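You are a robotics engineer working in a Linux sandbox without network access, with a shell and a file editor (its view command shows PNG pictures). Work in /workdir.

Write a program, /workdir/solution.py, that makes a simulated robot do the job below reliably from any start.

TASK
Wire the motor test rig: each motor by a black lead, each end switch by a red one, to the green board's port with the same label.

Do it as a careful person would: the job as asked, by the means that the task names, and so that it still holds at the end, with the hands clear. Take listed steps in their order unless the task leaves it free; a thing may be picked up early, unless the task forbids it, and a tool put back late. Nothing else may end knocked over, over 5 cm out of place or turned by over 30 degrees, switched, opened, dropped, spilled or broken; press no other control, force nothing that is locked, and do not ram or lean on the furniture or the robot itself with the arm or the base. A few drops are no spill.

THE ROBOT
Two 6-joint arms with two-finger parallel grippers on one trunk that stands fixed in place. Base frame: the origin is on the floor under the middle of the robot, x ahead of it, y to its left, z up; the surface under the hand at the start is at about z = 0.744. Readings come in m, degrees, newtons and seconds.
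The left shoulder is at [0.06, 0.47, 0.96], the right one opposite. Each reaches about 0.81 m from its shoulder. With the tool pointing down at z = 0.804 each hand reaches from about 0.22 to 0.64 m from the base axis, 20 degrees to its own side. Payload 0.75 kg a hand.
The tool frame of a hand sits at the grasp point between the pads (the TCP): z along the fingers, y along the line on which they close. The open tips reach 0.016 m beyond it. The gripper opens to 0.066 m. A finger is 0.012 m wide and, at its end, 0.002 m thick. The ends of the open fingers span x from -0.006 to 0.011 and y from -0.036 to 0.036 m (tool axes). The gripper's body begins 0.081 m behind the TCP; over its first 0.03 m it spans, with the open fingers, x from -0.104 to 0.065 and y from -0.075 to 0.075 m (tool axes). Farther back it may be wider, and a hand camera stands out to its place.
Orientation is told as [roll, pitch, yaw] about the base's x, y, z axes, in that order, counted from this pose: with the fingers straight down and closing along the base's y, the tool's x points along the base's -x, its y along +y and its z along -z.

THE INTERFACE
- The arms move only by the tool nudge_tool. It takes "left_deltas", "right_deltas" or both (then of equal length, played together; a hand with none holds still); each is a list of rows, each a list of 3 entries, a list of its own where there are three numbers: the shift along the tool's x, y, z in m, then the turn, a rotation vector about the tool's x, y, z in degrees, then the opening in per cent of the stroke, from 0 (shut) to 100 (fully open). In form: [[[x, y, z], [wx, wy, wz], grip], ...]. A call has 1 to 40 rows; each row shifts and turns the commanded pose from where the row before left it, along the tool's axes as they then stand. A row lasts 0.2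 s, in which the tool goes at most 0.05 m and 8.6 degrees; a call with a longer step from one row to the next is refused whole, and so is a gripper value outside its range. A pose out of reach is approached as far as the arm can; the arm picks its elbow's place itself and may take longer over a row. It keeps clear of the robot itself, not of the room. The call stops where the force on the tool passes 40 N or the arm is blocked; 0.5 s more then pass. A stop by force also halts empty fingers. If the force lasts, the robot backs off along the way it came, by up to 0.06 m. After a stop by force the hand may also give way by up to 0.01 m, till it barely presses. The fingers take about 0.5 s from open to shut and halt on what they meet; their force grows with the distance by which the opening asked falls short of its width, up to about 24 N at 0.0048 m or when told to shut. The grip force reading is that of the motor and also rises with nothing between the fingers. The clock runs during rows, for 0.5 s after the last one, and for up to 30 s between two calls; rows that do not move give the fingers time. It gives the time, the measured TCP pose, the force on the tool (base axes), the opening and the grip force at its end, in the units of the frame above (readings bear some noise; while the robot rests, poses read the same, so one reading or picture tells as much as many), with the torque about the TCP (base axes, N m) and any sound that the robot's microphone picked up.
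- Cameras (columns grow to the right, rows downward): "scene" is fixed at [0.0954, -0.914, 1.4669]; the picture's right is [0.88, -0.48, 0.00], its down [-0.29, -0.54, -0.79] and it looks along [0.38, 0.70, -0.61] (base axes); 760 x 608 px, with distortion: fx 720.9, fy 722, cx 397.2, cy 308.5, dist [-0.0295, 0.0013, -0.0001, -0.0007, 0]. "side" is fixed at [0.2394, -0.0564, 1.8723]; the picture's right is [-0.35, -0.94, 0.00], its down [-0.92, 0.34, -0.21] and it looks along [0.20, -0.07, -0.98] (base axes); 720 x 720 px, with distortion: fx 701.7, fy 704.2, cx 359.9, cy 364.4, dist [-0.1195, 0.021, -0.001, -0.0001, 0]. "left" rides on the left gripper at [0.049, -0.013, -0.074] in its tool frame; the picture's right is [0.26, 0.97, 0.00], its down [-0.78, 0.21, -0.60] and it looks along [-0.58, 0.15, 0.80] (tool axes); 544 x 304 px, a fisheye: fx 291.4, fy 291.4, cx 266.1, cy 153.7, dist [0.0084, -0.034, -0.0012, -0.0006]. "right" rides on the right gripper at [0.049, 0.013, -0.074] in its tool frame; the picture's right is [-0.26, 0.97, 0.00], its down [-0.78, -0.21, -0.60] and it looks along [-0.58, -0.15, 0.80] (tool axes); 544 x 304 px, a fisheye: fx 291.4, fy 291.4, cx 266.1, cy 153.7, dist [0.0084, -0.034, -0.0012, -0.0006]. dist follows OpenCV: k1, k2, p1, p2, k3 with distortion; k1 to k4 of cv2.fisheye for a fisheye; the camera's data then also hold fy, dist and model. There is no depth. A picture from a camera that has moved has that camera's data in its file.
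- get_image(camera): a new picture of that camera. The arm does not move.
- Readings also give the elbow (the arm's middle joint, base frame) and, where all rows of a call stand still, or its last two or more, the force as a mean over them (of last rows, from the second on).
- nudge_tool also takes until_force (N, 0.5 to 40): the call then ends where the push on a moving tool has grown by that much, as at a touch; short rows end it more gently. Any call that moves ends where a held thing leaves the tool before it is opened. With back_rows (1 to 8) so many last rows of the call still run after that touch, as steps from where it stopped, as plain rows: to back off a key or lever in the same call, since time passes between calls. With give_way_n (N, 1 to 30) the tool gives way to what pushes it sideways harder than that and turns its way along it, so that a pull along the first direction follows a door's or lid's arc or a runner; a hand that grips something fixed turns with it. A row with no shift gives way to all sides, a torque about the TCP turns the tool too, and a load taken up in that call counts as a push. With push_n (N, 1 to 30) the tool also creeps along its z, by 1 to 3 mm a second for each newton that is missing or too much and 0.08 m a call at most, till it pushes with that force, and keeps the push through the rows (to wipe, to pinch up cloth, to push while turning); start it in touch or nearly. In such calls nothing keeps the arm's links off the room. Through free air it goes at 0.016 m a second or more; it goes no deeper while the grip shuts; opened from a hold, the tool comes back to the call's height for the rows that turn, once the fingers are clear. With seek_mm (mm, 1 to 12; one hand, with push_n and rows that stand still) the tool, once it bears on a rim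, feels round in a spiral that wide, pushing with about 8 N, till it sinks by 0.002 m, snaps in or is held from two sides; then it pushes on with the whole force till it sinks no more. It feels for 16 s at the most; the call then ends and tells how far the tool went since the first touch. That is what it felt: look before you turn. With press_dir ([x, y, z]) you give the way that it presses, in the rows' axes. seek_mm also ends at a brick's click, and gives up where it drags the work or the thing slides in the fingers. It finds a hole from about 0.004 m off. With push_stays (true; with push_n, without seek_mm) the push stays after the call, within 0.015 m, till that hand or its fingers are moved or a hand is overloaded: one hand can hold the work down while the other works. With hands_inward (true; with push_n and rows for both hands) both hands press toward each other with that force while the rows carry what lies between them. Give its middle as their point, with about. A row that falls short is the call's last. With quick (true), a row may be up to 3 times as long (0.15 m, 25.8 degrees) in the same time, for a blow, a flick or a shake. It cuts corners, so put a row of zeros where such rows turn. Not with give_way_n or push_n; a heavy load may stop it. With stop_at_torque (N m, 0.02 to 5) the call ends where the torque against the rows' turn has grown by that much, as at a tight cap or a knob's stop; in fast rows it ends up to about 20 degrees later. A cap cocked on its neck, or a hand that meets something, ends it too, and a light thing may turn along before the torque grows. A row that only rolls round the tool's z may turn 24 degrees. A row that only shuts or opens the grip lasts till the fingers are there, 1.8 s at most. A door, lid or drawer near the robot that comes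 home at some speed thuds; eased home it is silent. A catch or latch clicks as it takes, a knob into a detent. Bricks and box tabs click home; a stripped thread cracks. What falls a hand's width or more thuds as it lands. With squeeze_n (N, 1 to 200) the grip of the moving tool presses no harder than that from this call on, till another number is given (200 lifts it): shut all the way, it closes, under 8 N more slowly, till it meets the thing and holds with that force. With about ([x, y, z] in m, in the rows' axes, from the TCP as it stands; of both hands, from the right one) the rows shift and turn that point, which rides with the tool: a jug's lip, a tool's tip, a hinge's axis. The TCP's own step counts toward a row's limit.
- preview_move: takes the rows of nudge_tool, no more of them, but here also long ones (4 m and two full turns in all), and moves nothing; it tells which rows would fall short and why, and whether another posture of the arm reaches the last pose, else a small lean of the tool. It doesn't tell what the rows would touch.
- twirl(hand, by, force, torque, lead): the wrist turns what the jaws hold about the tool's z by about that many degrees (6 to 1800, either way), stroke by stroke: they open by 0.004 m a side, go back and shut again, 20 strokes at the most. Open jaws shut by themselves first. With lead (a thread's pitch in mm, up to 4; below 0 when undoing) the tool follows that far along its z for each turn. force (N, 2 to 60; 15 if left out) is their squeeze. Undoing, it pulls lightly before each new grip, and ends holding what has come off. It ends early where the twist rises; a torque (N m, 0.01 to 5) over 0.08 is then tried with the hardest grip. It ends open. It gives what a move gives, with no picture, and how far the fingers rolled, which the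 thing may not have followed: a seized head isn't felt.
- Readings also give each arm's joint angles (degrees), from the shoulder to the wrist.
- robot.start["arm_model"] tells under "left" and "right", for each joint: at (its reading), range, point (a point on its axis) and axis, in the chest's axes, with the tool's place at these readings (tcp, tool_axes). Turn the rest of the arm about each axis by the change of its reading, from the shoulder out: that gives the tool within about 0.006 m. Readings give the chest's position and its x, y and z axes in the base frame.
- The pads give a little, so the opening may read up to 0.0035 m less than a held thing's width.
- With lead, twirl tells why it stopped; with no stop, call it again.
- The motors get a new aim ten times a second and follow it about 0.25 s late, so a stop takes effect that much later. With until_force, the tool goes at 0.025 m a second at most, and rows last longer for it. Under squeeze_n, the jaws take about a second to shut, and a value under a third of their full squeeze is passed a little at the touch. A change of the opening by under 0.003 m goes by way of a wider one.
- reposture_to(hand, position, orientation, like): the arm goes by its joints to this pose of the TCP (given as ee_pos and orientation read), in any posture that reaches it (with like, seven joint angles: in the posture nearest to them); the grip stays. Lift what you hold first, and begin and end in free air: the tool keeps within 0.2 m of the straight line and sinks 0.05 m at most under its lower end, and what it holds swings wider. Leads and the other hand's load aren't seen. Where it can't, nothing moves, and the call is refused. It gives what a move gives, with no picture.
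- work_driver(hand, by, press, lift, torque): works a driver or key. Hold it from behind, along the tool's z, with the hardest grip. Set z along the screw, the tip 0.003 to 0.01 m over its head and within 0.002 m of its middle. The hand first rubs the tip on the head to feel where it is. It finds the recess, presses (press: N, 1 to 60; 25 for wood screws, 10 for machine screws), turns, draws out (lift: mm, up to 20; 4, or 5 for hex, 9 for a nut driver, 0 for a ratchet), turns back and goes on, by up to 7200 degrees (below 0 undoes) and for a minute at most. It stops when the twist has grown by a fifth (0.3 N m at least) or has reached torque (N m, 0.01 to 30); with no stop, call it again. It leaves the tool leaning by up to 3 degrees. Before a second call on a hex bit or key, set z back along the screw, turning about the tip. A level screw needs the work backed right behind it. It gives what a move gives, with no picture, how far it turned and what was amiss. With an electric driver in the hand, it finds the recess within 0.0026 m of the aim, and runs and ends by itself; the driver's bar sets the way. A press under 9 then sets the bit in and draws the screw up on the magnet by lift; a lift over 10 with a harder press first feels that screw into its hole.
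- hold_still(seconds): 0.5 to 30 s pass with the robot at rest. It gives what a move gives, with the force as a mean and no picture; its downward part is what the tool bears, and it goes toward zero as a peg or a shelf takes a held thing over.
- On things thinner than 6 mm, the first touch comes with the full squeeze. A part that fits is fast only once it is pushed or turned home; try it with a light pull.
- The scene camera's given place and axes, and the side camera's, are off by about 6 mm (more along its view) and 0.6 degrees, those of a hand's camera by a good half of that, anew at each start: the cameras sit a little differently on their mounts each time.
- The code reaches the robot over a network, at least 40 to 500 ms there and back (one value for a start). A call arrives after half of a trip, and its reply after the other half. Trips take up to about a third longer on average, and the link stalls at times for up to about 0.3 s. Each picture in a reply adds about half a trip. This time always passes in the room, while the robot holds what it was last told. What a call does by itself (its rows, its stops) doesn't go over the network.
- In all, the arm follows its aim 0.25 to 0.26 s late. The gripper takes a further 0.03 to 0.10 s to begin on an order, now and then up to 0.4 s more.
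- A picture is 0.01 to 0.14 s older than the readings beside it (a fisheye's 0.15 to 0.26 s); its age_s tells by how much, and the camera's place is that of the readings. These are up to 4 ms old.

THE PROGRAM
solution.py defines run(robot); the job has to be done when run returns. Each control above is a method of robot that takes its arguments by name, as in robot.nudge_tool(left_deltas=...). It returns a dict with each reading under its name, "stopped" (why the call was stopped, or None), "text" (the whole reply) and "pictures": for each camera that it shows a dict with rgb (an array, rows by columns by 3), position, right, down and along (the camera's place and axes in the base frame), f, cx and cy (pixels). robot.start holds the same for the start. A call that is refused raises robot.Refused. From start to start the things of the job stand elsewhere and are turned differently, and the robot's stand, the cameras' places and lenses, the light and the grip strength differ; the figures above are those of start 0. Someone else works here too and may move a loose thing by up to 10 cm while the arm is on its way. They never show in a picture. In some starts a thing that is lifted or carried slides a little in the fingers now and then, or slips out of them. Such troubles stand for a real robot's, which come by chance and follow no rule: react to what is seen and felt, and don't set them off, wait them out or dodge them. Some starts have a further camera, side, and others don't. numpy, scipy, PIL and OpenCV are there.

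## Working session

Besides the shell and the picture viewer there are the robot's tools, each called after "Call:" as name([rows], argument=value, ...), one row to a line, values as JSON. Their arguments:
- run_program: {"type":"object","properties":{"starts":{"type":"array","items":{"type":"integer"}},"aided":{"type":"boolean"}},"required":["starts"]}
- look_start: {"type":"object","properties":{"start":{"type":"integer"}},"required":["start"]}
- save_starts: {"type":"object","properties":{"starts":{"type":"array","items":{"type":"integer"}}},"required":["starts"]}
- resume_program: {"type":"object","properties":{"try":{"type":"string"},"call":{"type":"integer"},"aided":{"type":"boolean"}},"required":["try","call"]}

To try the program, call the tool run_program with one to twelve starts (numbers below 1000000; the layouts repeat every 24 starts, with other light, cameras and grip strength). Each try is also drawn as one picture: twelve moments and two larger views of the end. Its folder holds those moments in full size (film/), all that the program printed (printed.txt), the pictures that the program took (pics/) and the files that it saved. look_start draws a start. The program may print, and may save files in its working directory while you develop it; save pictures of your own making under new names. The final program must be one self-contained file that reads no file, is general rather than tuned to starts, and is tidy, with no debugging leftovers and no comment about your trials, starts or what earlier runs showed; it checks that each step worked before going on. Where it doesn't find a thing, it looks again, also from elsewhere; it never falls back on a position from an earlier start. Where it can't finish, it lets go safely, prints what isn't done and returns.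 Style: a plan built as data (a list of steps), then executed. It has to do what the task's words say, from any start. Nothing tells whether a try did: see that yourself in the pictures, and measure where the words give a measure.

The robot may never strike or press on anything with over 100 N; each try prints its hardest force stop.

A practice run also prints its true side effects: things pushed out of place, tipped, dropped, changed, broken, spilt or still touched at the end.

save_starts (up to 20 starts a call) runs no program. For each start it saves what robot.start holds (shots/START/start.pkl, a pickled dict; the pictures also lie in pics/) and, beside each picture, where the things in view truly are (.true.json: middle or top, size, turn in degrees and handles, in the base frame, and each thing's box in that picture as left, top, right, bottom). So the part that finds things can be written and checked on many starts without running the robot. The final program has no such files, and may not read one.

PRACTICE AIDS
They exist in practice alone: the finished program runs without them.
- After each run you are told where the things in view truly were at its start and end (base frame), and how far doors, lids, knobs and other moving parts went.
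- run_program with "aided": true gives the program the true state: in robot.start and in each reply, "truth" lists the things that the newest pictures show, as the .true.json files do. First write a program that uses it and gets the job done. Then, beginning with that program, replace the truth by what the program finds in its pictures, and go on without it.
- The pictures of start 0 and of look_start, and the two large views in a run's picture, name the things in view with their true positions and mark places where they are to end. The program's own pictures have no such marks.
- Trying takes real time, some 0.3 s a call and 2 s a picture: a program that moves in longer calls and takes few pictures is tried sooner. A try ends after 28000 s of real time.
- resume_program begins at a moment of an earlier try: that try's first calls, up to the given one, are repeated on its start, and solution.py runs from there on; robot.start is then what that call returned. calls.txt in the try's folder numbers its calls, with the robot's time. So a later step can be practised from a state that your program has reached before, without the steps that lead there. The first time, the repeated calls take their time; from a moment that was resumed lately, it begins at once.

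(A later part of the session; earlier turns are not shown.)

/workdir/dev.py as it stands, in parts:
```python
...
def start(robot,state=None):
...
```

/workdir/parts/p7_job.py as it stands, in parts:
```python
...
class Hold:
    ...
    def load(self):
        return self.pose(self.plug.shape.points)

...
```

```bash
cd /workdir; TR=1 python3 stats.py 025
```

```text
== runs/025_start0/log.txt
 STOP#39:row 4 (right hand): the force on the too
#40 P5: s058 v8 n12/12 ov1.00 ov1.00 ov-1.00 TOP pick B85,378h103Gm90t0c0.0 L90 ! the arm falls short
#82 P5: s099 v8 n12/12 ov1.00 ov-1.00 TOP pick B210,-60h94Gm90t0c0.0 R90 LAY267,-120,201,-484
#120 P5: s137 v8 n12/12 ov-1.00 pick r116,116h-87Gs88t0c1.8 ! the arm falls short
#159 P5: s177 v8 n12/10 ov-1.00 ov-1.00 ov1.00 ov-1.00 ov1.00 ov-1.00 ov-1.00 ov-1.00 TOP pick r163,-266h-110Gm90t0c1.8 R90 LAY201,-300,179,39
#206 P5: s223 v8 n12/10 ov-0.87 ov0.87 ov1.00 ov-1.00 ov-1.00 ov-1.00 TOP pick r183,276h174Gm90t0c0.0 LAY201,570,201,230 ! the fingers hold no plug
== runs/025_start1/log.txt
#40 P5: s057 v8 n12/12 ov1.00 ov-1.00 TOP pick B164,265h87Gm57t0c0.8 ! the arm falls short
#79 P5: s096 v8 n12/12 ov-1.00 pick r93,-13h-110Gs63t0c0.9 R59 T[3.8,2.1,1.6],90/90 61/18/80 T[3.8,2.8,1.9],49/51 58/17/76 UP38 T[3.6,2.8,1.3],20/22>42 T[-0.3,3.1,1.4],19/2 MISS[-6,-3,-7] T[-1.4,3.,,8.4],69/32 60/15/70 T[2.8,2.4,1.8],69/50 68/16/73 UP38 T[1.7,3.1,0.2],41/22>36 T[-2.3,3.1,2.,],43/0 MISS[4,1,-8] T[-0.4,3.3,11.,],98/25 19/9/43 12/8/47 T[-6.8,2.4,8.1],98/9 21/10/40 21/10/41 T[-8.3,2.8,6.4],89/0 T[-7.2,2.6,8.4],99/9 20/10/40 16/8/40 LAY135,-180,222,148 ! the plug doesn't snap into the port
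#177 P5: s195 v8 n12/12 ov-1.00 pick r152,-148h-104Gs63t0c0.0 R63 T[5.,,2.,-0.6],90/90 64/14/74 T[4.4,2.6,0.3],54/55 66/13/68 UP38 T[4.5,3.,0.9],26/26>42 T[-0.4,2.1,1.,],32/2 MISS[-5,-5,-5] T[-0.1,2.6,6.3],75/31 60/10/61 T[1.2,3.1,2.5],75/50 63/11/65 UP38 T[0.5,3.8,0.7],47/22>38 T[-2.3,2.9,1.2],50/0 MISS[-17,2,-11] T[-1.,,3.1,6.2],89/28 58/9/47 65/11/50 T[0.2,3.,4.7],88/47 61/10/53 UP38 T[-1.4,3.7,2.2],61/20>38 T[-3.5,2.8,2.,],61/1 MISS[-15,-6,-9] T[-1.2,3.,,7.7],96/28 45/13/46 12/7/50 LAY135,-210,244,112 ! the plug doesn't snap into the port
== runs/025_start14/log.txt
#31 P5: s048 v8 n12/12 ov1.00 ov-1.00 TOP pick B98,406h106Gm90t0c0.0 L90 LAY223,570,245,201
#67 P5: s085 v8 n12/12 pick r126,103h-95Gm70t0c0.5 ! the arm falls short
#104 P5: s121 v8 n12/10 ov0.16 ov-0.16 TOP pick r216,-234h-116Gm90t0c0.0 R90 LAY223,-240,157,-574
#145 P5: s162 v8 n12/12 pick r206,-273h74Gm90t0c0.0 R90 LAY201,-330,223,9
#178 P5: s196 v8 n12/10 ov1.00 ov-0.95 ov-1.00 ov1.00 ov0.72 ov-1.00 TOP pick B216,-429h-104Gm90t0c0.0 R90 LAY135,-420,157,-51
#214 P5: s231 v8 n12/10 ov0.74 ov-0.53 TOP pick r225,-300h-137Gm90t0c0.0 R-90 LAY245,-600,201,-263
#256 P5: s273 v8 n12/10 pick r90,-321h-98Gs88t0c3.5 R88 T[60.6,-72.3,-33.6],90/83 90/17/67 T[119.,,12.3,-74.6],83/80 89/17/70 UP38 T[92.1,10.5,-38.,],84/51>39 T[121.1,,8.9,-42.2],86/0 T[115.7,10.7,-70.9],86/29 23/15/37 15/3/50 LAY245,-270,223,69 ! the plug sits badly in the fingers
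#313 P5: s331 v8 n12/8 ov0.27 ov-0.20 ov0.05 ov-0.05 TOP pick r271,-229h-83Gm126t35c2.6 ! the plug isn't where it was seen
== runs/025_start17/log.txt
 STOP#38:row 4 (right hand): the force on the too
#39 P5: s057 v8 n12/12 ov1.00 ov1.00 ov1.00 TOP pick B228,413h71Gm90t0c0.0 ! the arm falls short
#84 P5: s101 v8 n12/12 ov1.00 TOP pick B182,21h101Gm90t0c0.0 R90 LAY201,210,157,-157
#119 P5: s136 v8 n12/12 pick r119,14h-97Gs63t0c0.0 R63 T[0.6,-0.3,0.5],91/92 64/15/77 T[1.,-0.3,1.1],52/54 63/15/76 UP38 T[1.,0.2,0.4],24/25>38 T[-0.,-0.3,0.3],4/0 snap[0,-1,-6]
#171 P4: s188 v8 n11/10 pick r268,46h72Gs68t0c2.1 R62 T[24.2,-123.,,-26.5],90/89 65/14/82 T[27.8,-98.4,-96.7],6/55 66/14/77 UP38 T[-21.6,-97.9,-13.5],6/27>39 T[,4.,-101.9,-12.8],6/0 snap[0,-1,-6]
#225 P7: s242 v8 n10/8 pick B244,171h83Gs59t0c0.3 LAY201,-180,223,189 ! the fingers hold no plug
#259 P7: s277 v8 n10/8 pick B225,195h88Gs59t0c0.3 LAY245,-210,223,159 ! the fingers hold no plug
== runs/025_start22/log.txt
#40 P5: s057 v8 n12/12 ov1.00 TOP pick B132,-34h81Gm90t0c0.0 R90 LAY201,-480,223,-111
#80 P5: s098 v8 n12/12 pick r130,67h-89Gs88t0c2.7 ! the arm falls short
#118 P5: s135 v8 n12/12 pick r137,-148h-113Gs63t0c0.0 R63 T[4.1,-0.3,-0.1],63/62 65/15/72 T[4.5,0.3,0.6],55/55 65/15/71 UP38 T[3.6,1.4,0.2],27/27>38 T[-0.5,0.4,0.7],28/0 T[0.1,0.5,6.7],70/28 56/11/54 T[1.6,1.4,1.2],70/46 63/12/60 UP38 T[0.9,0.7,-0.4],42/18>39 T[-0.8,1.5,0.7],43/0 T[0.6,1.4,4.4],75/29 62/11/60 T[0.7,1.6,2.,],75/51 62/11/62 UP38 T[-0.2,1.8,0.9],48/24>39 T[-2.,,1.3,0.6],46/0 T[-1.2,1.4,5.5],80/30 60/10/46 19/12/47 LAY135,-210,135,130 ! the plug doesn't snap into the port
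#222 P5: s240 v8 n12/12 pick r153,-172h-96Gs63t0c0.9 R63 T[3.7,0.9,1.,],91/90 63/14/73 T[3.8,0.4,0.,],56/53 67/15/70 UP38 T[3.7,1.,-0.4],28/24>44 T[2.1,0.9,0.9],19/4 snap[0,-1,-5]
#277 P4: s294 v8 n11/10 pick r104,-398h112Gs63t0c0.0 R63 LAY135,-210,135,130
#308 P4: s325 v8 n11/10 pick r106,-400h118Gs63t0c0.0 R64 LAY135,-210,135,130
#340 P4: s357 v8 n11/10 pick r108,-398h116Gs63t0c0.0 R63 LAY135,-210,135,130
#369 P4: s386 v8 n11/10 pick r107,-399h115Gs63t0c0.0 R63 LAY135,-210,135,130
#400 P4: s417 v8 n11/10 pick r105,-400h123Gs63t0c0.0 R63 LAY135,-210,135,130
#430 P4:
== runs/025_start7/log.txt
#31 P5: s048 v8 n12/12 pick r126,94h-91Gm70t0c1.4 ! the arm falls short
#64 P5: s081 v8 n12/12 pick r134,-191h-115Gs63t0c0.0 R63 T[-1.2,-0.2,1.1],62/62 64/16/71 T[-1.7,0.,,0.5],54/55 66/16/73 UP38 T[-2.,,0.3,0.3],25/26>39 T[-1.6,0.2,-0.2],3/0 snap[-2,-3,-7]
#116 P4: s133 v8 n11/10 pick r95,67h90Gs68t0c2.1 R69 T[62.,,24.9,-27.5],90/90 68/16/64 T[25.4,-99.2,-91.6],0/59 71/16/65 UP38 T[-24.4,-101.2,-14.,],0/30>38 T[,4.8,-103.7,-12.6],0/0 snap[0,1,-5]
#165 P7: s182 v8 n10/8 ov0.35 pick B174,444h86Gs63t0c0.0 L63 T[-3.8,1.7,-0.4],90/91 64/15/76 T[-3.,-0.8,0.9],53/55 65/15/70 UP38 T[-3.3,-0.4,0.2],24/26>38 T[-4.,-0.4,0.3],2/0 snap[-3,4,-7]
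#220 P2: s237 v8 n9/6 pick B168,8h-71Gs88t20c4.6 SWING ! the fingers hold no plug
#252 P2: s269 v8 n9/6 pick B142,-16h-69Gs88t0c2.7 R88 T[-0.8,-2.7,0.7],79/77 85/18/73 T[-2.1,0.,,0.8],81/75 85/18/76 UP38 T[-2.4,-0.2,0.6],53/47>37 T[-11.9,,0.1,,4.7],54/1 T[-8.3,-0.5,9.8],87/27 52/13/49 66/15/51 T[-9.2,0.2,7.6],87/42 61/14/55 UP36 T[-11.6,,0.6,,3.3],62/16>33 T[-14.7,-0.2,,3.8],65/0 SHORT T[-12.5,-0.2,,8.4],89/23 33/10/46 61/14/52 T[-9.4,-0.1,5.2],90/23 34/10/46 60/14/51 T[-11.,,-0.1,,1.9],67/0 T[-8.6,0.3,7.6],99/23 25/12/48 60/13/49 SWING ! the plug doesn't snap into the port
```

```bash
cd /workdir; for s in 0 1 7; do echo == $s; grep -n -A8 "lay_out(" runs/025_start$s/log.txt | cut -c1-200 | head -40; done
```

```text
== 0
102:> #74 lay_out(7,r[116.5 115.    5.4]h-87) 
103-    #75 nud l 40  [0.4851, -0.1133, 1.1398] [25.5, -65.6, -81.2] F [3.8, -6.7, 1.9] op 0.0159 q [-0.8, 35.8, -10.3] t 205.0
104-    #77 rep l 0  [0.4849, -0.1133, 1.1286] [23.5, -64.7, -79.4] F [3.1, -3.8, 1.5] op 0.0159 q [-0.6, 35.4, -10.1] t 206.2
105-    #78 nud l 27  [0.4845, 0.2762, 0.7953] [0.2, 1.1, -90.5] F [-0.5, 0.6, 0.1] op 0.0159 q [-1.4, 54.9, -64.7] t 212.4
106-    #79 nud l 5  [0.4816, 0.2833, 0.761] [-0.4, 1.3, -90.9] F [-0.3, -0.7, 1.3] op 0.0159 q [-1.4, 50.6, -65.7] t 214.1
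107-    #80 nud l 3  [0.4811, 0.2822, 0.761] [-0.5, 1.7, -90.8] F [-3.1, 2.0, 0.2] op 0.0159 q [-1.8, 50.9, -65.0] t 215.3
108-     err [-0.8  2.5 -1.1] goal [157.  461.3   4.5]
109-    #81 nud l 3 {'squeeze_n': 200} [0.4814, 0.282, 0.761] [-0.7, 1.8, -90.8] F [-3.6, 2.2, 0.7] op 0.0361 q [-1.8, 51.3, -65.0] t 216.9
110-    #82 nud l 6  [0.4768, 0.284, 0.7983] [-2.1, 2.5, -90.6] F [-0.3, 0.2, -1.9] op 0.0361 q [-1.7, 57.7, -65.0] t 218.7
--
160:> #112 lay_out(9,r[ 162.8 -265.9    5.8]h-112) 
161-    #113 nud r 40  [0.5477, -0.5225, 1.1656] [22.1, -5.1, -92.8] F [-0.3, 0.5, -1.2] op 0.0159 q [-4.1, 90.7, 86.4] t 304.8
162-    #114 nud r 39  [0.5838, -0.3032, 1.1685] [-27.2, -22.8, 58.5] F [-2.7, -1.6, -1.4] op 0.0159 q [-9.0, 78.0, -32.9] t 313.3
163-    #116 nud r 34  [0.5299, -0.6639, 0.7778] [-0.6, -1.2, 79.9] F [0.2, -0.1, 0.4] op 0.0159 q [1.5, 58.2, -103.6] t 321.1
164-    #117 nud r 4  [0.527, -0.6642, 0.7585] [-0.4, -1.2, 80.0] F [-0.7, 0.5, 4.7] op 0.0159 q [1.5, 55.8, -103.9] t 322.6
165-    #118 nud r 3  [0.5275, -0.6645, 0.7585] [-0.2, -1.6, 80.1] F [-3.9, 2.4, 3.5] op 0.0159 q [1.8, 56.3, -104.4] t 323.9
166-     err [-0.1  1.4 -0.9] goal [ 201.  -486.1    3.3]
167-    #119 nud r 3 {'squeeze_n': 200} [0.5268, -0.6646, 0.7587] [0.0, -1.5, 80.2] F [-0.1, 0.7, 0.1] op 0.036 q [1.7, 56.6, -104.4] t 326.1
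168-    #120 nud r 6  [0.5235, -0.6641, 0.7924] [1.3, -2.1, 80.0] F [0.7, 0.3, -1.8] op 0.036 q [2.0, 62.2, -104.4] t 328.0
--
214:> #151 lay_out(5,None) 
215-    #152 rep r 0  [0.4392, -0.0541, 0.8025] [0.4, 4.2, 94.2] F [-0.2, -0.1, 0.5] op 0.0122 q [-2.9, 79.0, -45.0] t 403.2
216-    #153 nud r 40  [0.46, 0.0594, 1.1233] [6.3, -54.9, 51.6] F [2.7, 1.8, -0.1] op 0.0122 q [9.7, 45.3, -7.3] t 412.0
217-    #155 rep r 0  [0.4602, 0.0592, 1.1215] [6.3, -54.8, 51.4] F [0.4, 1.3, 1.2] op 0.0122 q [9.5, 45.1, -7.1] t 413.1
218-    #156 nud r 33  [0.5421, -0.0009, 0.7966] [15.7, 23.9, -90.3] F [-0.1, 0.4, 0.9] op 0.0122 q [8.1, 46.7, 132.0] t 420.6
219-    #157 nud r 5  [0.5445, -0.0034, 0.7649] [15.8, 23.7, -90.3] F [-4.1, -4.2, 1.3] op 0.0122 q [8.4, 43.8, 131.2] t 422.2
220-     err [ 0.  -0.9  0.4] goal [223.  189.2   8.8]
221-    #158 nud r 3 {'squeeze_n': 200} [0.5458, -0.0026, 0.7649] [16.2, 24.1, -90.3] F [1.9, 1.0, 0.3] op 0.0358 q [8.5, 43.2, 131.1] t 423.9
222-    #159 nud r 6  [0.5422, -0.0066, 0.7979] [14.7, 22.9, -90.8] F [-0.1, -0.3, -1.3] op 0.0358 q [7.9, 48.6, 132.0] t 426.0
--
309:> #198 lay_out(4,r[219.2 156.3   5.3]h87) 
310-    #199 nud r 40  [0.58, -0.2213, 1.1291] [-30.8, -19.7, 80.5] F [4.9, 2.0, 1.6] op 0.0122 q [-4.4, 69.0, -47.8] t 536.4
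311-    #200 nud r 39  [0.5234, -0.4833, 1.1432] [8.7, 0.4, -83.9] F [-4.7, -0.5, -2.2] op 0.0123 q [1.7, 104.8, 82.1] t 544.9
312-    #202 nud r 35  [0.5033, -0.1485, 0.7771] [-1.1, 1.5, -85.6] F [-4.2, -2.9, 0.8] op 0.0122 q [2.1, 66.5, 119.9] t 552.9
313-    #203 nud r 4  [0.5041, -0.1465, 0.7646] [-1.1, 1.8, -85.7] F [-4.3, -4.4, 4.5] op 0.0122 q [2.4, 65.3, 119.9] t 554.3
314-    #204 nud r 3  [0.505, -0.1453, 0.7649] [-1.0, 1.9, -85.9] F [-3.3, -3.1, 3.1] op 0.0122 q [2.4, 65.3, 120.2] t 555.6
315-     err [ 0.9 -1.8  0.5] goal [179.   41.3   6.8]
316-    #205 nud r 3 {'squeeze_n': 200} [0.5043, -0.1415, 0.7646] [-0.7, 2.3, -85.9] F [-1.3, -1.6, -0.3] op 0.0361 q [2.6, 64.8, 120.4] t 557.1
317-    #206 nud r 6  [0.5002, -0.1445, 0.7957] [-2.3, 1.4, -86.0] F [1.0, 0.7, -1.7] op 0.0361 q [2.6, 70.5, 120.7] t 559.0
--
== 1
94:> #70 lay_out(7,r[206.  282.5   5.9]h80) 
95-    #71 rep l 0  [0.5341, 0.0486, 0.7751] [2.1, 27.5, 86.3] F [0.9, -1.2, 0.6] op 0.0163 q [27.4, 65.1, 110.4] t 185.1
96-    #72 nud l 40  [0.4917, -0.1031, 1.1219] [-39.4, 58.0, 73.5] F [0.9, -0.1, -1.1] op 0.0159 q [19.0, 37.7, 137.8] t 193.9
97-    #74 rep l 0  [0.4913, -0.103, 1.1216] [-38.8, 58.1, 73.9] F [-1.1, -0.1, -0.2] op 0.0159 q [19.2, 37.9, 137.9] t 195.0
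98-    #75 nud l 27  [0.5082, 0.2995, 0.7868] [1.0, 30.5, 88.3] F [1.1, -0.4, 0.9] op 0.0159 q [39.3, 53.0, 71.3] t 201.2
99-    #76 nud l 5  [0.509, 0.3007, 0.7565] [0.7, 30.6, 88.2] F [-2.3, 1.0, 0.3] op 0.0159 q [41.4, 50.2, 67.9] t 202.8
100-    #77 nud l 3  [0.507, 0.3002, 0.7554] [1.5, 30.8, 88.2] F [-2.1, 0.6, 2.2] op 0.0159 q [41.3, 51.0, 67.9] t 204.1
101-     err [ 0.2 -0.   1.1] goal [135. 522.   5.]
102-    #78 nud l 3 {'squeeze_n': 200} [0.5072, 0.3001, 0.7554] [1.6, 30.9, 88.4] F [-1.8, -0.6, 1.7] op 0.036 q [41.3, 51.0, 68.0] t 205.5
--
255:> #169 lay_out(5,None) 
256-    #170 nud r 40  [0.5497, -0.0857, 1.1299] [52.4, -18.3, -32.6] F [5.4, 3.7, 1.5] op 0.012 q [9.6, 41.1, 55.5] t 407.6
257-    #171 nud r 29  [0.5049, -0.4188, 1.1301] [2.9, 28.7, -104.5] F [-3.9, 0.0, -2.0] op 0.012 q [27.9, 93.6, 103.7] t 414.1
258-    #173 nud r 35  [0.5887, -0.0869, 0.7759] [4.2, 30.7, -101.9] F [-4.5, -1.8, 1.3] op 0.012 q [26.7, 47.3, 118.6] t 422.0
259-    #174 nud r 4  [0.5884, -0.0837, 0.7572] [4.3, 31.0, -101.6] F [-5.2, -2.7, 1.8] op 0.012 q [27.5, 45.8, 117.5] t 423.5
260-    #175 nud r 3  [0.588, -0.0832, 0.7568] [4.5, 31.0, -101.4] F [6.1, 3.6, -1.0] op 0.012 q [27.7, 45.6, 117.2] t 424.7
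261-     err [-1.1 -1.7 -6.9] goal [223.  150.5  15.3]
262-    #176 nud r 3 {'squeeze_n': 200} [0.5873, -0.0829, 0.7568] [4.4, 31.1, -101.3] F [3.1, 1.6, -2.9] op 0.036 q [27.8, 45.7, 117.1] t 426.2
263-    #177 nud r 6  [0.5856, -0.0809, 0.8009] [3.7, 30.5, -101.3] F [0.6, -0.4, -1.8] op 0.036 q [25.5, 50.8, 120.3] t 428.0
--
437:> #281 lay_out(5,None) 
438-    #282 nud r 40  [0.5552, -0.2349, 1.1323] [41.7, -5.0, -47.5] F [4.1, 1.5, 1.8] op 0.012 q [12.1, 57.3, 64.5] t 658.5
439-    #283 nud r 24  [0.5044, -0.4499, 1.1319] [2.9, 28.3, -108.3] F [-2.2, 0.4, -0.9] op 0.0121 q [27.5, 94.0, 103.7] t 663.9
440-    #285 nud r 35  [0.6105, -0.1239, 0.7656] [5.1, 30.5, -104.8] F [-4.9, -2.6, 1.4] op 0.012 q [26.9, 45.3, 117.1] t 671.9
441-    #286 nud r 4  [0.6094, -0.1209, 0.7534] [4.6, 30.9, -104.9] F [-5.3, -3.7, 6.3] op 0.012 q [28.1, 44.5, 116.3] t 673.3
442-    #287 nud r 3  [0.6121, -0.1194, 0.7537] [5.1, 30.9, -105.4] F [-4.6, -3.0, 5.7] op 0.012 q [27.3, 44.2, 117.6] t 674.6
443-     err [ 1.9 -1.5 -0.1] goal [245.  113.8   5.5]
444-    #288 nud r 3 {'squeeze_n': 200} [0.6143, -0.1207, 0.753] [5.3, 31.3, -105.5] F [-2.6, -3.0, 4.3] op 0.0358 q [27.7, 43.8, 117.1] t 676.0
445-    #289 nud r 6  [0.6052, -0.118, 0.7785] [3.1, 29.7, -106.2] F [2.8, 0.9, -1.4] op 0.0361 q [25.6, 48.5, 120.4] t 677.9
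== 7
73:> #56 lay_out(5,None) 
74-    #57 rep r 0  [0.4435, 0.0039, 0.7791] [-0.3, 16.9, -91.8] F [-0.2, -0.5, 0.5] op 0.0121 q [13.3, 57.7, 133.1] t 149.1
75-    #58 nud r 40  [0.5078, 0.0852, 1.1091] [22.1, 58.9, -101.3] F [4.2, 5.4, 1.4] op 0.0121 q [3.9, 40.4, 162.8] t 158.0
76-    #60 rep r 0  [0.5082, 0.0846, 1.1077] [22.1, 58.7, -101.4] F [1.6, 1.1, 1.3] op 0.0121 q [3.9, 40.3, 162.8] t 159.3
77-    #61 nud r 25  [0.4574, -0.2701, 0.7876] [0.1, 19.0, -100.6] F [0.3, 0.3, 0.3] op 0.0121 q [27.6, 37.5, 98.9] t 165.1
78-    #62 nud r 5  [0.4536, -0.2707, 0.7553] [-0.2, 19.2, -100.9] F [-0.5, -0.4, 0.9] op 0.0121 q [31.5, 33.2, 94.5] t 166.8
79-     err [-0.1  0.   0.1] goal [ 135.  -185.6    4.4]
80-    #63 nud r 3 {'squeeze_n': 200} [0.4522, -0.2716, 0.7537] [-0.6, 18.9, -101.1] F [-1.4, 0.5, 3.2] op 0.0362 q [31.1, 33.5, 95.0] t 168.3
81-    #64 nud r 6  [0.447, -0.2737, 0.7923] [-2.1, 18.1, -101.5] F [0.6, 0.3, -2.1] op 0.0362 q [26.5, 39.9, 100.7] t 170.3
```

```bash
cd /workdir; grep -n -A42 "set_upright(" runs/025_start22/log.txt | cut -c1-190 | head -48; echo; grep -n -A32 "set_upright(" runs/025_start17/log.txt | cut -c1-190 | head -34
```

```text
199:> #147 set_upright(5,38) 
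200-    #148 nud r 5  [0.4167, -0.1766, 0.8101] [0.3, -37.7, 1.0] F [-2.2, -2.0, 1.6] op 0.0122 q [-68.3, 30.1, 108.6] t 372.5
201-     err [-1.6 -3.2 -0.9] goal [ 55.2 -49.9  56.8]
202-    #149 nud r 4  [0.4336, -0.1747, 0.8086] [0.3, -37.7, 1.0] F [-2.0, -1.8, -0.3] op 0.0122 q [-67.1, 29.4, 105.6] t 374.0
203-     err [ 0.1 -1.4 -0.6] goal [ 70.2 -49.9  54.8]
204-    #150 look r 29 1.00 s0 [-0.3  0.1 -0.2] pinch [ 71.9 -52.5  55.1] TRUE d[3.6 1.4 0.2] yaw -90.0 tilt 27 mine tilt 27
205-    #151 nud r 3  [0.4339, -0.1749, 0.8041] [0.0, -37.6, 1.4] F [-2.0, -1.2, 1.0] op 0.0121 q [-67.9, 29.2, 106.2] t 376.0
206-     err [ 0.6 -1.6 -1.1] goal [ 70.2 -49.9  50.8]
207-    #152 nud r 5  [0.431, -0.1738, 0.795] [-0.1, -38.0, 1.7] F [1.1, 0.3, 1.3] op 0.0121 q [-71.3, 28.9, 110.1] t 377.7
208-     err [-0.4 -0.4  0.2] goal [ 68.7 -49.9  40.8]
209-    #153 nud r 2 {'squeeze_n': 5} [0.4303, -0.1737, 0.7943] [0.0, -37.8, 1.6] F [0.4, -0.1, 0.6] op 0.0124 q [-71.1, 28.8, 110.1] t 378.8
210-    #154 nud r 9  [0.4191, -0.1728, 0.8013] [0.2, -38.2, 1.0] F [2.8, 2.4, -2.5] op 0.0124 q [-71.0, 30.0, 111.5] t 381.4
211-     err [1.5 0.6 3.8] goal [ 55.1 -49.9  43.5]
212-    #155 nud r 5  [0.4179, -0.1737, 0.799] [0.3, -37.8, 0.8] F [1.3, 0.0, 5.8] op 0.0124 q [-70.6, 29.7, 111.5] t 383.1
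213-     err [ 0.2 -0.3  1.4] goal [ 55.1 -49.9  43.5]
214-    #156 nud r 3 {'squeeze_n': 200} [0.418, -0.1734, 0.799] [0.6, -37.9, 0.5] F [-0.3, 0.2, 3.8] op 0.012 q [-71.0, 29.6, 112.1] t 384.5
215-    #157 nud r 6  [0.419, -0.1714, 0.8114] [0.7, -37.9, 0.8] F [0.3, -0.4, -2.5] op 0.012 q [-68.0, 30.2, 108.4] t 386.4
216-     err [-0.6  2.   2.1] goal [ 56.7 -49.9  55. ]
217-   upright b38
218-> #157 press_home(5,38) 
219-    #158 nud r 4  [0.4045, -0.1742, 0.8097] [0.7, -37.9, 0.5] F [2.8, 1.6, -2.4] op 0.0119 q [-69.5, 30.6, 111.8] t 387.9
220-     err [-1.2 -0.7  1.6] goal [ 43.1 -49.9  54.1]
221-    #159 look r 97 0.86 s1 [-0.   0.2 -0.3] pinch [ 43.5 -51.6  56.5] TRUE d[-0.5  0.4  0.7] yaw -91.0 tilt 28 mine tilt 0
222-    #160 nud r 3  [0.4057, -0.1735, 0.8063] [0.9, -38.3, 0.6] F [-1.8, -2.1, 1.1] op 0.0119 q [-71.4, 30.4, 113.7] t 389.8
223-    #161 nud r 3  [0.406, -0.1737, 0.8039] [0.3, -38.0, 1.0] F [-1.3, -2.5, 1.8] op 0.0119 q [-71.0, 30.6, 113.1] t 391.1
224-    #162 nud r 3  [0.4046, -0.1724, 0.8043] [0.3, -38.2, 0.9] F [1.2, 1.2, -2.5] op 0.0119 q [-71.0, 30.8, 113.4] t 392.6
225-     err [-1.   1.  -0.6] goal [ 43.1 -49.9  51.1]
226-    #163 nud r 5 {'push_n': 14, 'seek_mm': 4} [0.4105, -0.1692, 0.7947] [2.5, -40.1, -0.8] F [4.4, 2.3, 7.3] op 0.0119 q [-79.1, 30.1, 122.6] t 411.0
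227-< press_home False
228-    #164 nud r 5  [0.4035, -0.1737, 0.8094] [1.1, -38.5, 1.0] F [1.7, 2.2, -2.6] op 0.0119 q [-71.9, 30.2, 113.9] t 412.7
229-    #165 rep r 0  [0.4036, -0.1742, 0.8095] [0.9, -38.5, 1.0] F [0.7, -0.9, 0.2] op 0.0119 q [-71.9, 30.3, 113.8] t 413.7
230-    #166 nud r 16  [0.4187, -0.1767, 0.8451] [-0.2, -11.6, 1.0] F [-2.9, -2.0, 0.1] op 0.0119 q [-10.4, 48.6, 47.9] t 417.6
231-    #167 look r 109 0.87 s1 [-0.5  0.1 -0.3] pinch [ 44.2 -51.6  88.8] TRUE d[0.1 0.5 6.7] yaw -88.0 tilt 70 mine tilt 28
232-   held#167 b56 pinch[ -4.8 -11.2] sc 0.54  (guess b38 [ -2.  -13.2])
233-    #168 nud r 4  [0.4169, -0.1742, 0.8413] [1.1, -11.5, -0.4] F [1.2, 2.0, 0.2] op 0.0119 q [-9.5, 47.1, 48.8] t 419.8
234-    #169 look r 121 0.84 s0 [-0.3 -0.1 -0.1] pinch [ 42.3 -49.1  84.9] TRUE d[1.6 1.4 1.2] yaw -90.0 tilt 70 mine tilt 46
235-   held#169 b63 pinch[ -4.9 -12. ] sc 0.60  (guess b56 [ -4.8 -11.2])
236-    #170 nud r 16  [0.4028, -0.173, 0.8323] [3.7, -38.4, -1.7] F [0.7, 0.0, 1.6] op 0.0119 q [-67.4, 30.4, 110.4] t 424.2
237:> #170 set_upright(5,38) 
238-    #171 nud r 5  [0.4166, -0.1729, 0.8075] [3.0, -37.7, -1.3] F [-1.8, -1.8, 1.6] op 0.0119 q [-70.5, 28.5, 112.5] t 425.9
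239-     err [ 1.   0.7 -1.3] goal [ 53.  -49.7  54.6]
240-    #172 nud r 4  [0.4302, -0.1736, 0.8063] [3.1, -37.8, -1.3] F [-2.4, -1.9, 0.6] op 0.0119 q [-70.1, 27.8, 110.5] t 427.4
241-     err [-0.5  0.  -0.6] goal [ 68.  -49.7  52.6]
242-    #173 look r 37 0.97 s0 [-0.1  0.  -0.3] pinch [ 69.2 -50.6  52.8] TRUE d[ 0.9  0.7 -0.4] yaw -90.0 tilt 42 mine tilt 18
243-    #174 nud r 3  [0.4297, -0.1721, 0.8028] [3.0, -37.7, -1.0] F [-1.5, -1.7, 2.0] op 0.0119 q [-70.4, 27.7, 110.8] t 429.3
244-     err [-1.   1.5 -0. ] goal [ 68.  -49.7  48.6]
245-    #175 nud r 5  [0.4297, -0.1733, 0.7935] [3.0, -38.2, -1.0] F [1.4, 0.3, 1.3] op 0.0119 q [-74.6, 27.3, 115.3] t 431.0
246-    #176 nud r 3  [0.4298, -0.1732, 0.7937] [2.9, -38.1, -0.9] F [-0.6, -1.2, -0.2] op 0.0119 q [-74.2, 27.3, 114.8] t 432.4

209:> #149 set_upright(5,38) 
210-    #150 nud r 5  [0.3675, -0.2757, 0.8139] [-2.6, -37.5, 4.6] F [-1.9, -1.2, 0.7] op 0.012 q [-90.5, 25.9, 126.3] t 376.1
211-     err [-0.9  2.   1. ] goal [ 53.3 -49.9  58.5]
212-    #151 nud r 4  [0.3838, -0.278, 0.811] [-2.2, -37.4, 4.1] F [-1.8, -2.3, 1.3] op 0.012 q [-92.1, 24.4, 125.8] t 377.6
213-     err [ 0.4 -0.4  0.1] goal [ 68.3 -49.9  56.5]
214-    #152 look r 46 0.92 s3 [-1.4 -0.6 -0.7] pinch [ 71.4 -50.7  57.9] TRUE d[1.  0.2 0.4] yaw -89.0 tilt 24 mine tilt 25
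215-    #153 nud r 3  [0.3832, -0.2767, 0.8071] [-1.8, -37.2, 3.7] F [0.6, -0.1, 1.0] op 0.012 q [-93.2, 24.2, 127.4] t 379.1
216-     err [0.7 1.3 0.3] goal [ 68.3 -49.9  52.5]
217-    #154 nud r 5  [0.3791, -0.2781, 0.7957] [-2.9, -36.8, 4.5] F [1.3, 0.4, 0.8] op 0.012 q [-96.3, 25.0, 131.1] t 380.8
218-    #155 nud r 3  [0.3824, -0.2768, 0.7975] [-2.7, -37.1, 4.3] F [-0.8, -1.1, -0.7] op 0.012 q [-96.1, 25.0, 130.7] t 382.0
219-    #156 nud r 3  [0.38, -0.2762, 0.7957] [-2.5, -36.6, 4.8] F [1.3, 0.5, 1.1] op 0.012 q [-96.7, 24.3, 131.0] t 383.3
220-     err [-0.9  1.9 -1.1] goal [ 66.8 -49.9  42.5]
221-    #157 nud r 2 {'squeeze_n': 5} [0.3798, -0.2766, 0.7958] [-2.5, -36.6, 4.5] F [0.4, 0.1, -0.1] op 0.0123 q [-96.6, 24.4, 131.1] t 384.3
222-    #158 nud r 9  [0.3681, -0.2794, 0.7977] [-2.5, -37.0, 3.8] F [3.8, 2.2, -1.0] op 0.0124 q [-96.5, 25.8, 133.3] t 386.8
223-     err [ 1.1 -1.3 -0.8] goal [ 52.9 -49.9  44.3]
224-    #159 nud r 3  [0.3669, -0.2794, 0.7979] [-2.2, -36.9, 3.4] F [4.1, 1.7, -2.3] op 0.0124 q [-96.3, 25.8, 133.6] t 388.0
225-     err [-0.1 -1.3 -0.6] goal [ 52.9 -49.9  44.3]
226-    #160 nud r 3 {'squeeze_n': 200} [0.3665, -0.2789, 0.7979] [-2.3, -37.1, 4.2] F [3.5, 0.6, -2.0] op 0.012 q [-97.9, 25.7, 134.4] t 389.3
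227-    #161 nud r 5  [0.3677, -0.2787, 0.808] [-2.9, -36.7, 4.7] F [-1.1, -0.1, -1.4] op 0.012 q [-91.4, 25.3, 127.0] t 390.9
228-     err [-1.  -0.8 -2.1] goal [ 54.2 -49.9  55.8]
229-   upright b38
230-> #161 press_home(5,38) 
231-    #162 nud r 4  [0.3539, -0.2769, 0.8081] [-2.1, -36.4, 4.1] F [2.7, 1.1, -1.5] op 0.012 q [-90.9, 25.7, 128.9] t 392.3
232-     err [-1.5  1.3 -1.1] goal [ 40.9 -49.9  54.8]
233-    #163 look r 106 0.64 s1 [-0.4 -0.  -0.7] pinch [ 41.1 -49.4  55. ] TRUE d[-0.  -0.3  0.3] yaw -90.0 tilt 4 mine tilt 0
234-    #164 nud r 3  [0.3544, -0.2767, 0.806] [-2.1, -36.6, 4.5] F [0.1, 0.5, 1.6] op 0.012 q [-93.1, 25.8, 131.0] t 393.9
235-    #165 nud r 3  [0.3543, -0.2793, 0.8057] [-2.5, -36.4, 4.3] F [-0.3, 0.4, -1.0] op 0.012 q [-92.2, 25.8, 130.0] t 395.1
236-    #166 nud r 3  [0.3557, -0.2783, 0.8064] [-1.9, -36.6, 3.3] F [0.4, -2.2, -0.8] op 0.012 q [-92.1, 26.0, 130.6] t 396.4
237-     err [ 0.6 -0.2  0.3] goal [ 40.9 -49.9  51.8]
238-  ! #167 nudge_tool heard=snap stopped=row 5 (right hand): sankhe measured one [-0.0005, -0.0009, -0.0061]
239-    #167 nud r 5 {'push_n': 14, 'seek_mm': 4} [0.3571, -0.2778, 0.7945] [-1.0, -38.1, 2.2] F [-4.4, -0.6, 3.1] op 0.0121 q [-101.4, 27.4, 141.8] t 401.2
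240-< press_home True
241-    #168 nud r 3 {'squeeze_n': 200} [0.3573, -0.277, 0.7946] [-0.8, -38.2, 2.4] F [1.3, -0.1, 0.0] op 0.0229 q [-102.0, 27.4, 142.2] t 402.6
--
```

```bash
cd /workdir; grep -n -A32 "def set_upright\|def pivot" old/parts_ctx6/p7_job.py | cut -c1-200 | head -60; python3 -c "
import pickle
s=pickle.load(open('shots/0/start.pkl','rb'))
for j in s['arm_model']['left']['joints'] if 'joints' in s['arm_model']['left'] else s['arm_model']['left']: print(j)
"
```

```text
292:    def pivot_pose(self, port):
293-        """Where the held plug's nose is best set down beside the plank's far edge: the hand's lean and the y."""
294-        arm, plug, tether, options = self.hold.arm, self.hold.plug, self.partner[port], []
295-        plugs, leads = self.rig.inv(self.room.loose_points(plug)[0]), self.rig.inv(self.room.by_edge)
296-        leads = leads[np.linalg.norm(self.room.by_edge[:, None] - finely(plug.lead[:20], 0.004), axis=2).min(1) > 0.006]
297-        here = self.rig.inv(arm.pose.p)[1]
298-        for lean, y in itertools.product((20, 16, 12), np.arange(-0.31, 0.311, 0.01)):
299-            R = self.rig.R @ tool(0, lean)
300-            first, last = Pose(R, self.rig([EDGE_X + 0.007, y, 0.006]) - R @ self.hold.tip), Pose(R, self.rig([EDGE_X - 0.003, y, 0.019]) - R @ PINCH)
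301-            if within_reach(arm.side, first) and within_reach(arm.side, last) and self.room.fits(last):
302-                cost = (20 - lean) / 8 + abs(y - here) / 0.15 + abs(y - PORTS[port, 1]) / 0.1
303-                cost += 20 * np.any((np.abs(plugs[:, 1] - y) < 0.025) & (np.abs(plugs[:, 0] - 0.088) < 0.022))
304-                cost += min(np.sum((np.abs(leads[:, 1] - y) < 0.02) * np.where(leads[:, 0] < 0.096, 1, 0.3)) / 4, 4)
305-                cost += sum(abs(y - PORTS[other, 1]) < 0.035 for other in self.filled)
306-                if tether in self.filled:
307-                    slack = Survey.LENGTH[plug.wide] - np.linalg.norm(PORTS[tether, :2] - [0.11, y])
308-                    cost += max(0.09 - slack, 0) / 0.005 + max(0.14 - self.towards(port) * (y - PORTS[tether, 1]), 0) / 0.02
309-                options.append((cost, lean, y))
310-        if not options:
311-            raise Trouble("there is no place to set the plug upright")
312-        return min(options)[1:]
313-
314:    def set_upright(self, port):
315-        """Swings the plug between the eased fingers, its nose against the plank's edge."""
316-        hold, arm = self.hold, self.hold.arm
317-        (lean, y), wanted = self.pivot_pose(port), self.swing_for(arm.side, port, hold.plug.shape) or SWINGS[0]
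318-        R, ahead, edge_x = self.rig.R @ tool(0, lean), self.rig.R[:, 0], EDGE_X + hold.plug.shape.nose_size[0] / 2
319-        spot = np.array([edge_x + 0.004, y, 0.0035 + hold.plug.shape.nose_size[0] / 2])
320-        pinch = lambda: self.rig.inv(arm.pose(PINCH))[0]
321-        self.travel(arm, Pose(R, self.rig(spot) + 0.025 * UP - R @ hold.tip))
322-        self.look_at_held(0.002, 4)
323-        arm.settle(Pose(R, self.rig(spot) - R @ hold.tip), tries=2)
324-        arm.go(rest=8, push_n=2, press_dir=(-UP @ arm.aim.R).tolist())
325-        arm.shift(-ahead * np.clip(self.rig.inv(arm.pose(hold.tip))[0] - edge_x + 0.004, 0.004, 0.014), step=0.003, rest=1)
326-        arm.go(squeeze_n=5, rest=2)
327-        end, radius = edge_x - 0.002 + (wanted - lean) * 0.000385, 0.0235
328-        xs = np.linspace(pinch(), min(end + 0.004, pinch()), 6)
329-        rise = np.sqrt(radius ** 2 - np.minimum(xs - edge_x, 0.021) ** 2) + np.minimum((xs[0] - xs) / 2, 0.003)
330-        arm.shift(*(ahead * np.diff(xs)[:, None] + UP * np.diff(rise)[:, None]), step=0.002, rest=1)
331-        for _ in range(3):
332-            if pinch() > end + 0.0008:
333-                arm.shift(ahead * (end - pinch()), step=0.002, rest=1)
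334-        swing = wanted + (pinch() - end) / 0.000385
335-        arm.go(squeeze_n=200, rest=3)
336-        arm.shift(0.008 * ahead + 0.004 * UP, 0.015 * (UP + ahead), 0.02 * UP, step=0.02, rest=1)
337-        hold.pose = hold.pose.turned(about(1, swing - hold.swing), PINCH - [0, 0, 0.005]).shifted([0, 0, -0.001])
338-        self.look_at_held(0.0048, 12)
339-
340-    def plug_in(self, port, seat):
341-        """Comes down on the near side of the wiring, sweeps leads off the port and pushes the plug till it snaps."""
342-        hold, arm, ahead = self.hold, self.hold.arm, self.rig.R[:, 0]
343-        upright = self.rig.inv @ seat
344-        over = lambda height, x=0.0: (self.rig @ upright).shifted((NOSE + height) * UP + x * ahead) @ hold.pose.inv
345-        roofed = PORTS[port, 0] < 0 and any(spans(link, PORTS[port, 1], 0.06) for link in self.arches)
346-        self.travel(arm, over(0.05, -0.045) if roofed else over(0.025, -0.02))
at
range
point
axis
slides
tcp
tool_axes
```

```bash
cd /workdir; python3 - <<'E'
import cv2,glob,numpy as np
for s in (0,14):
    fs=sorted(glob.glob(f'runs/025_start{s}/s*.jpg'))
    ims=[cv2.imread(f)[:300] for f in fs]
    for im,f in zip(ims,fs): cv2.putText(im,f[-8:-4],(5,20),0,0.7,(255,255,255),2)
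    cv2.imwrite(f'v/m{s}.png',np.vstack(ims[:6]))
    print(s,len(ims),ims[0].shape)
E
```

```text
0 5 (300, 1120, 3)
14 8 (300, 1120, 3)
```

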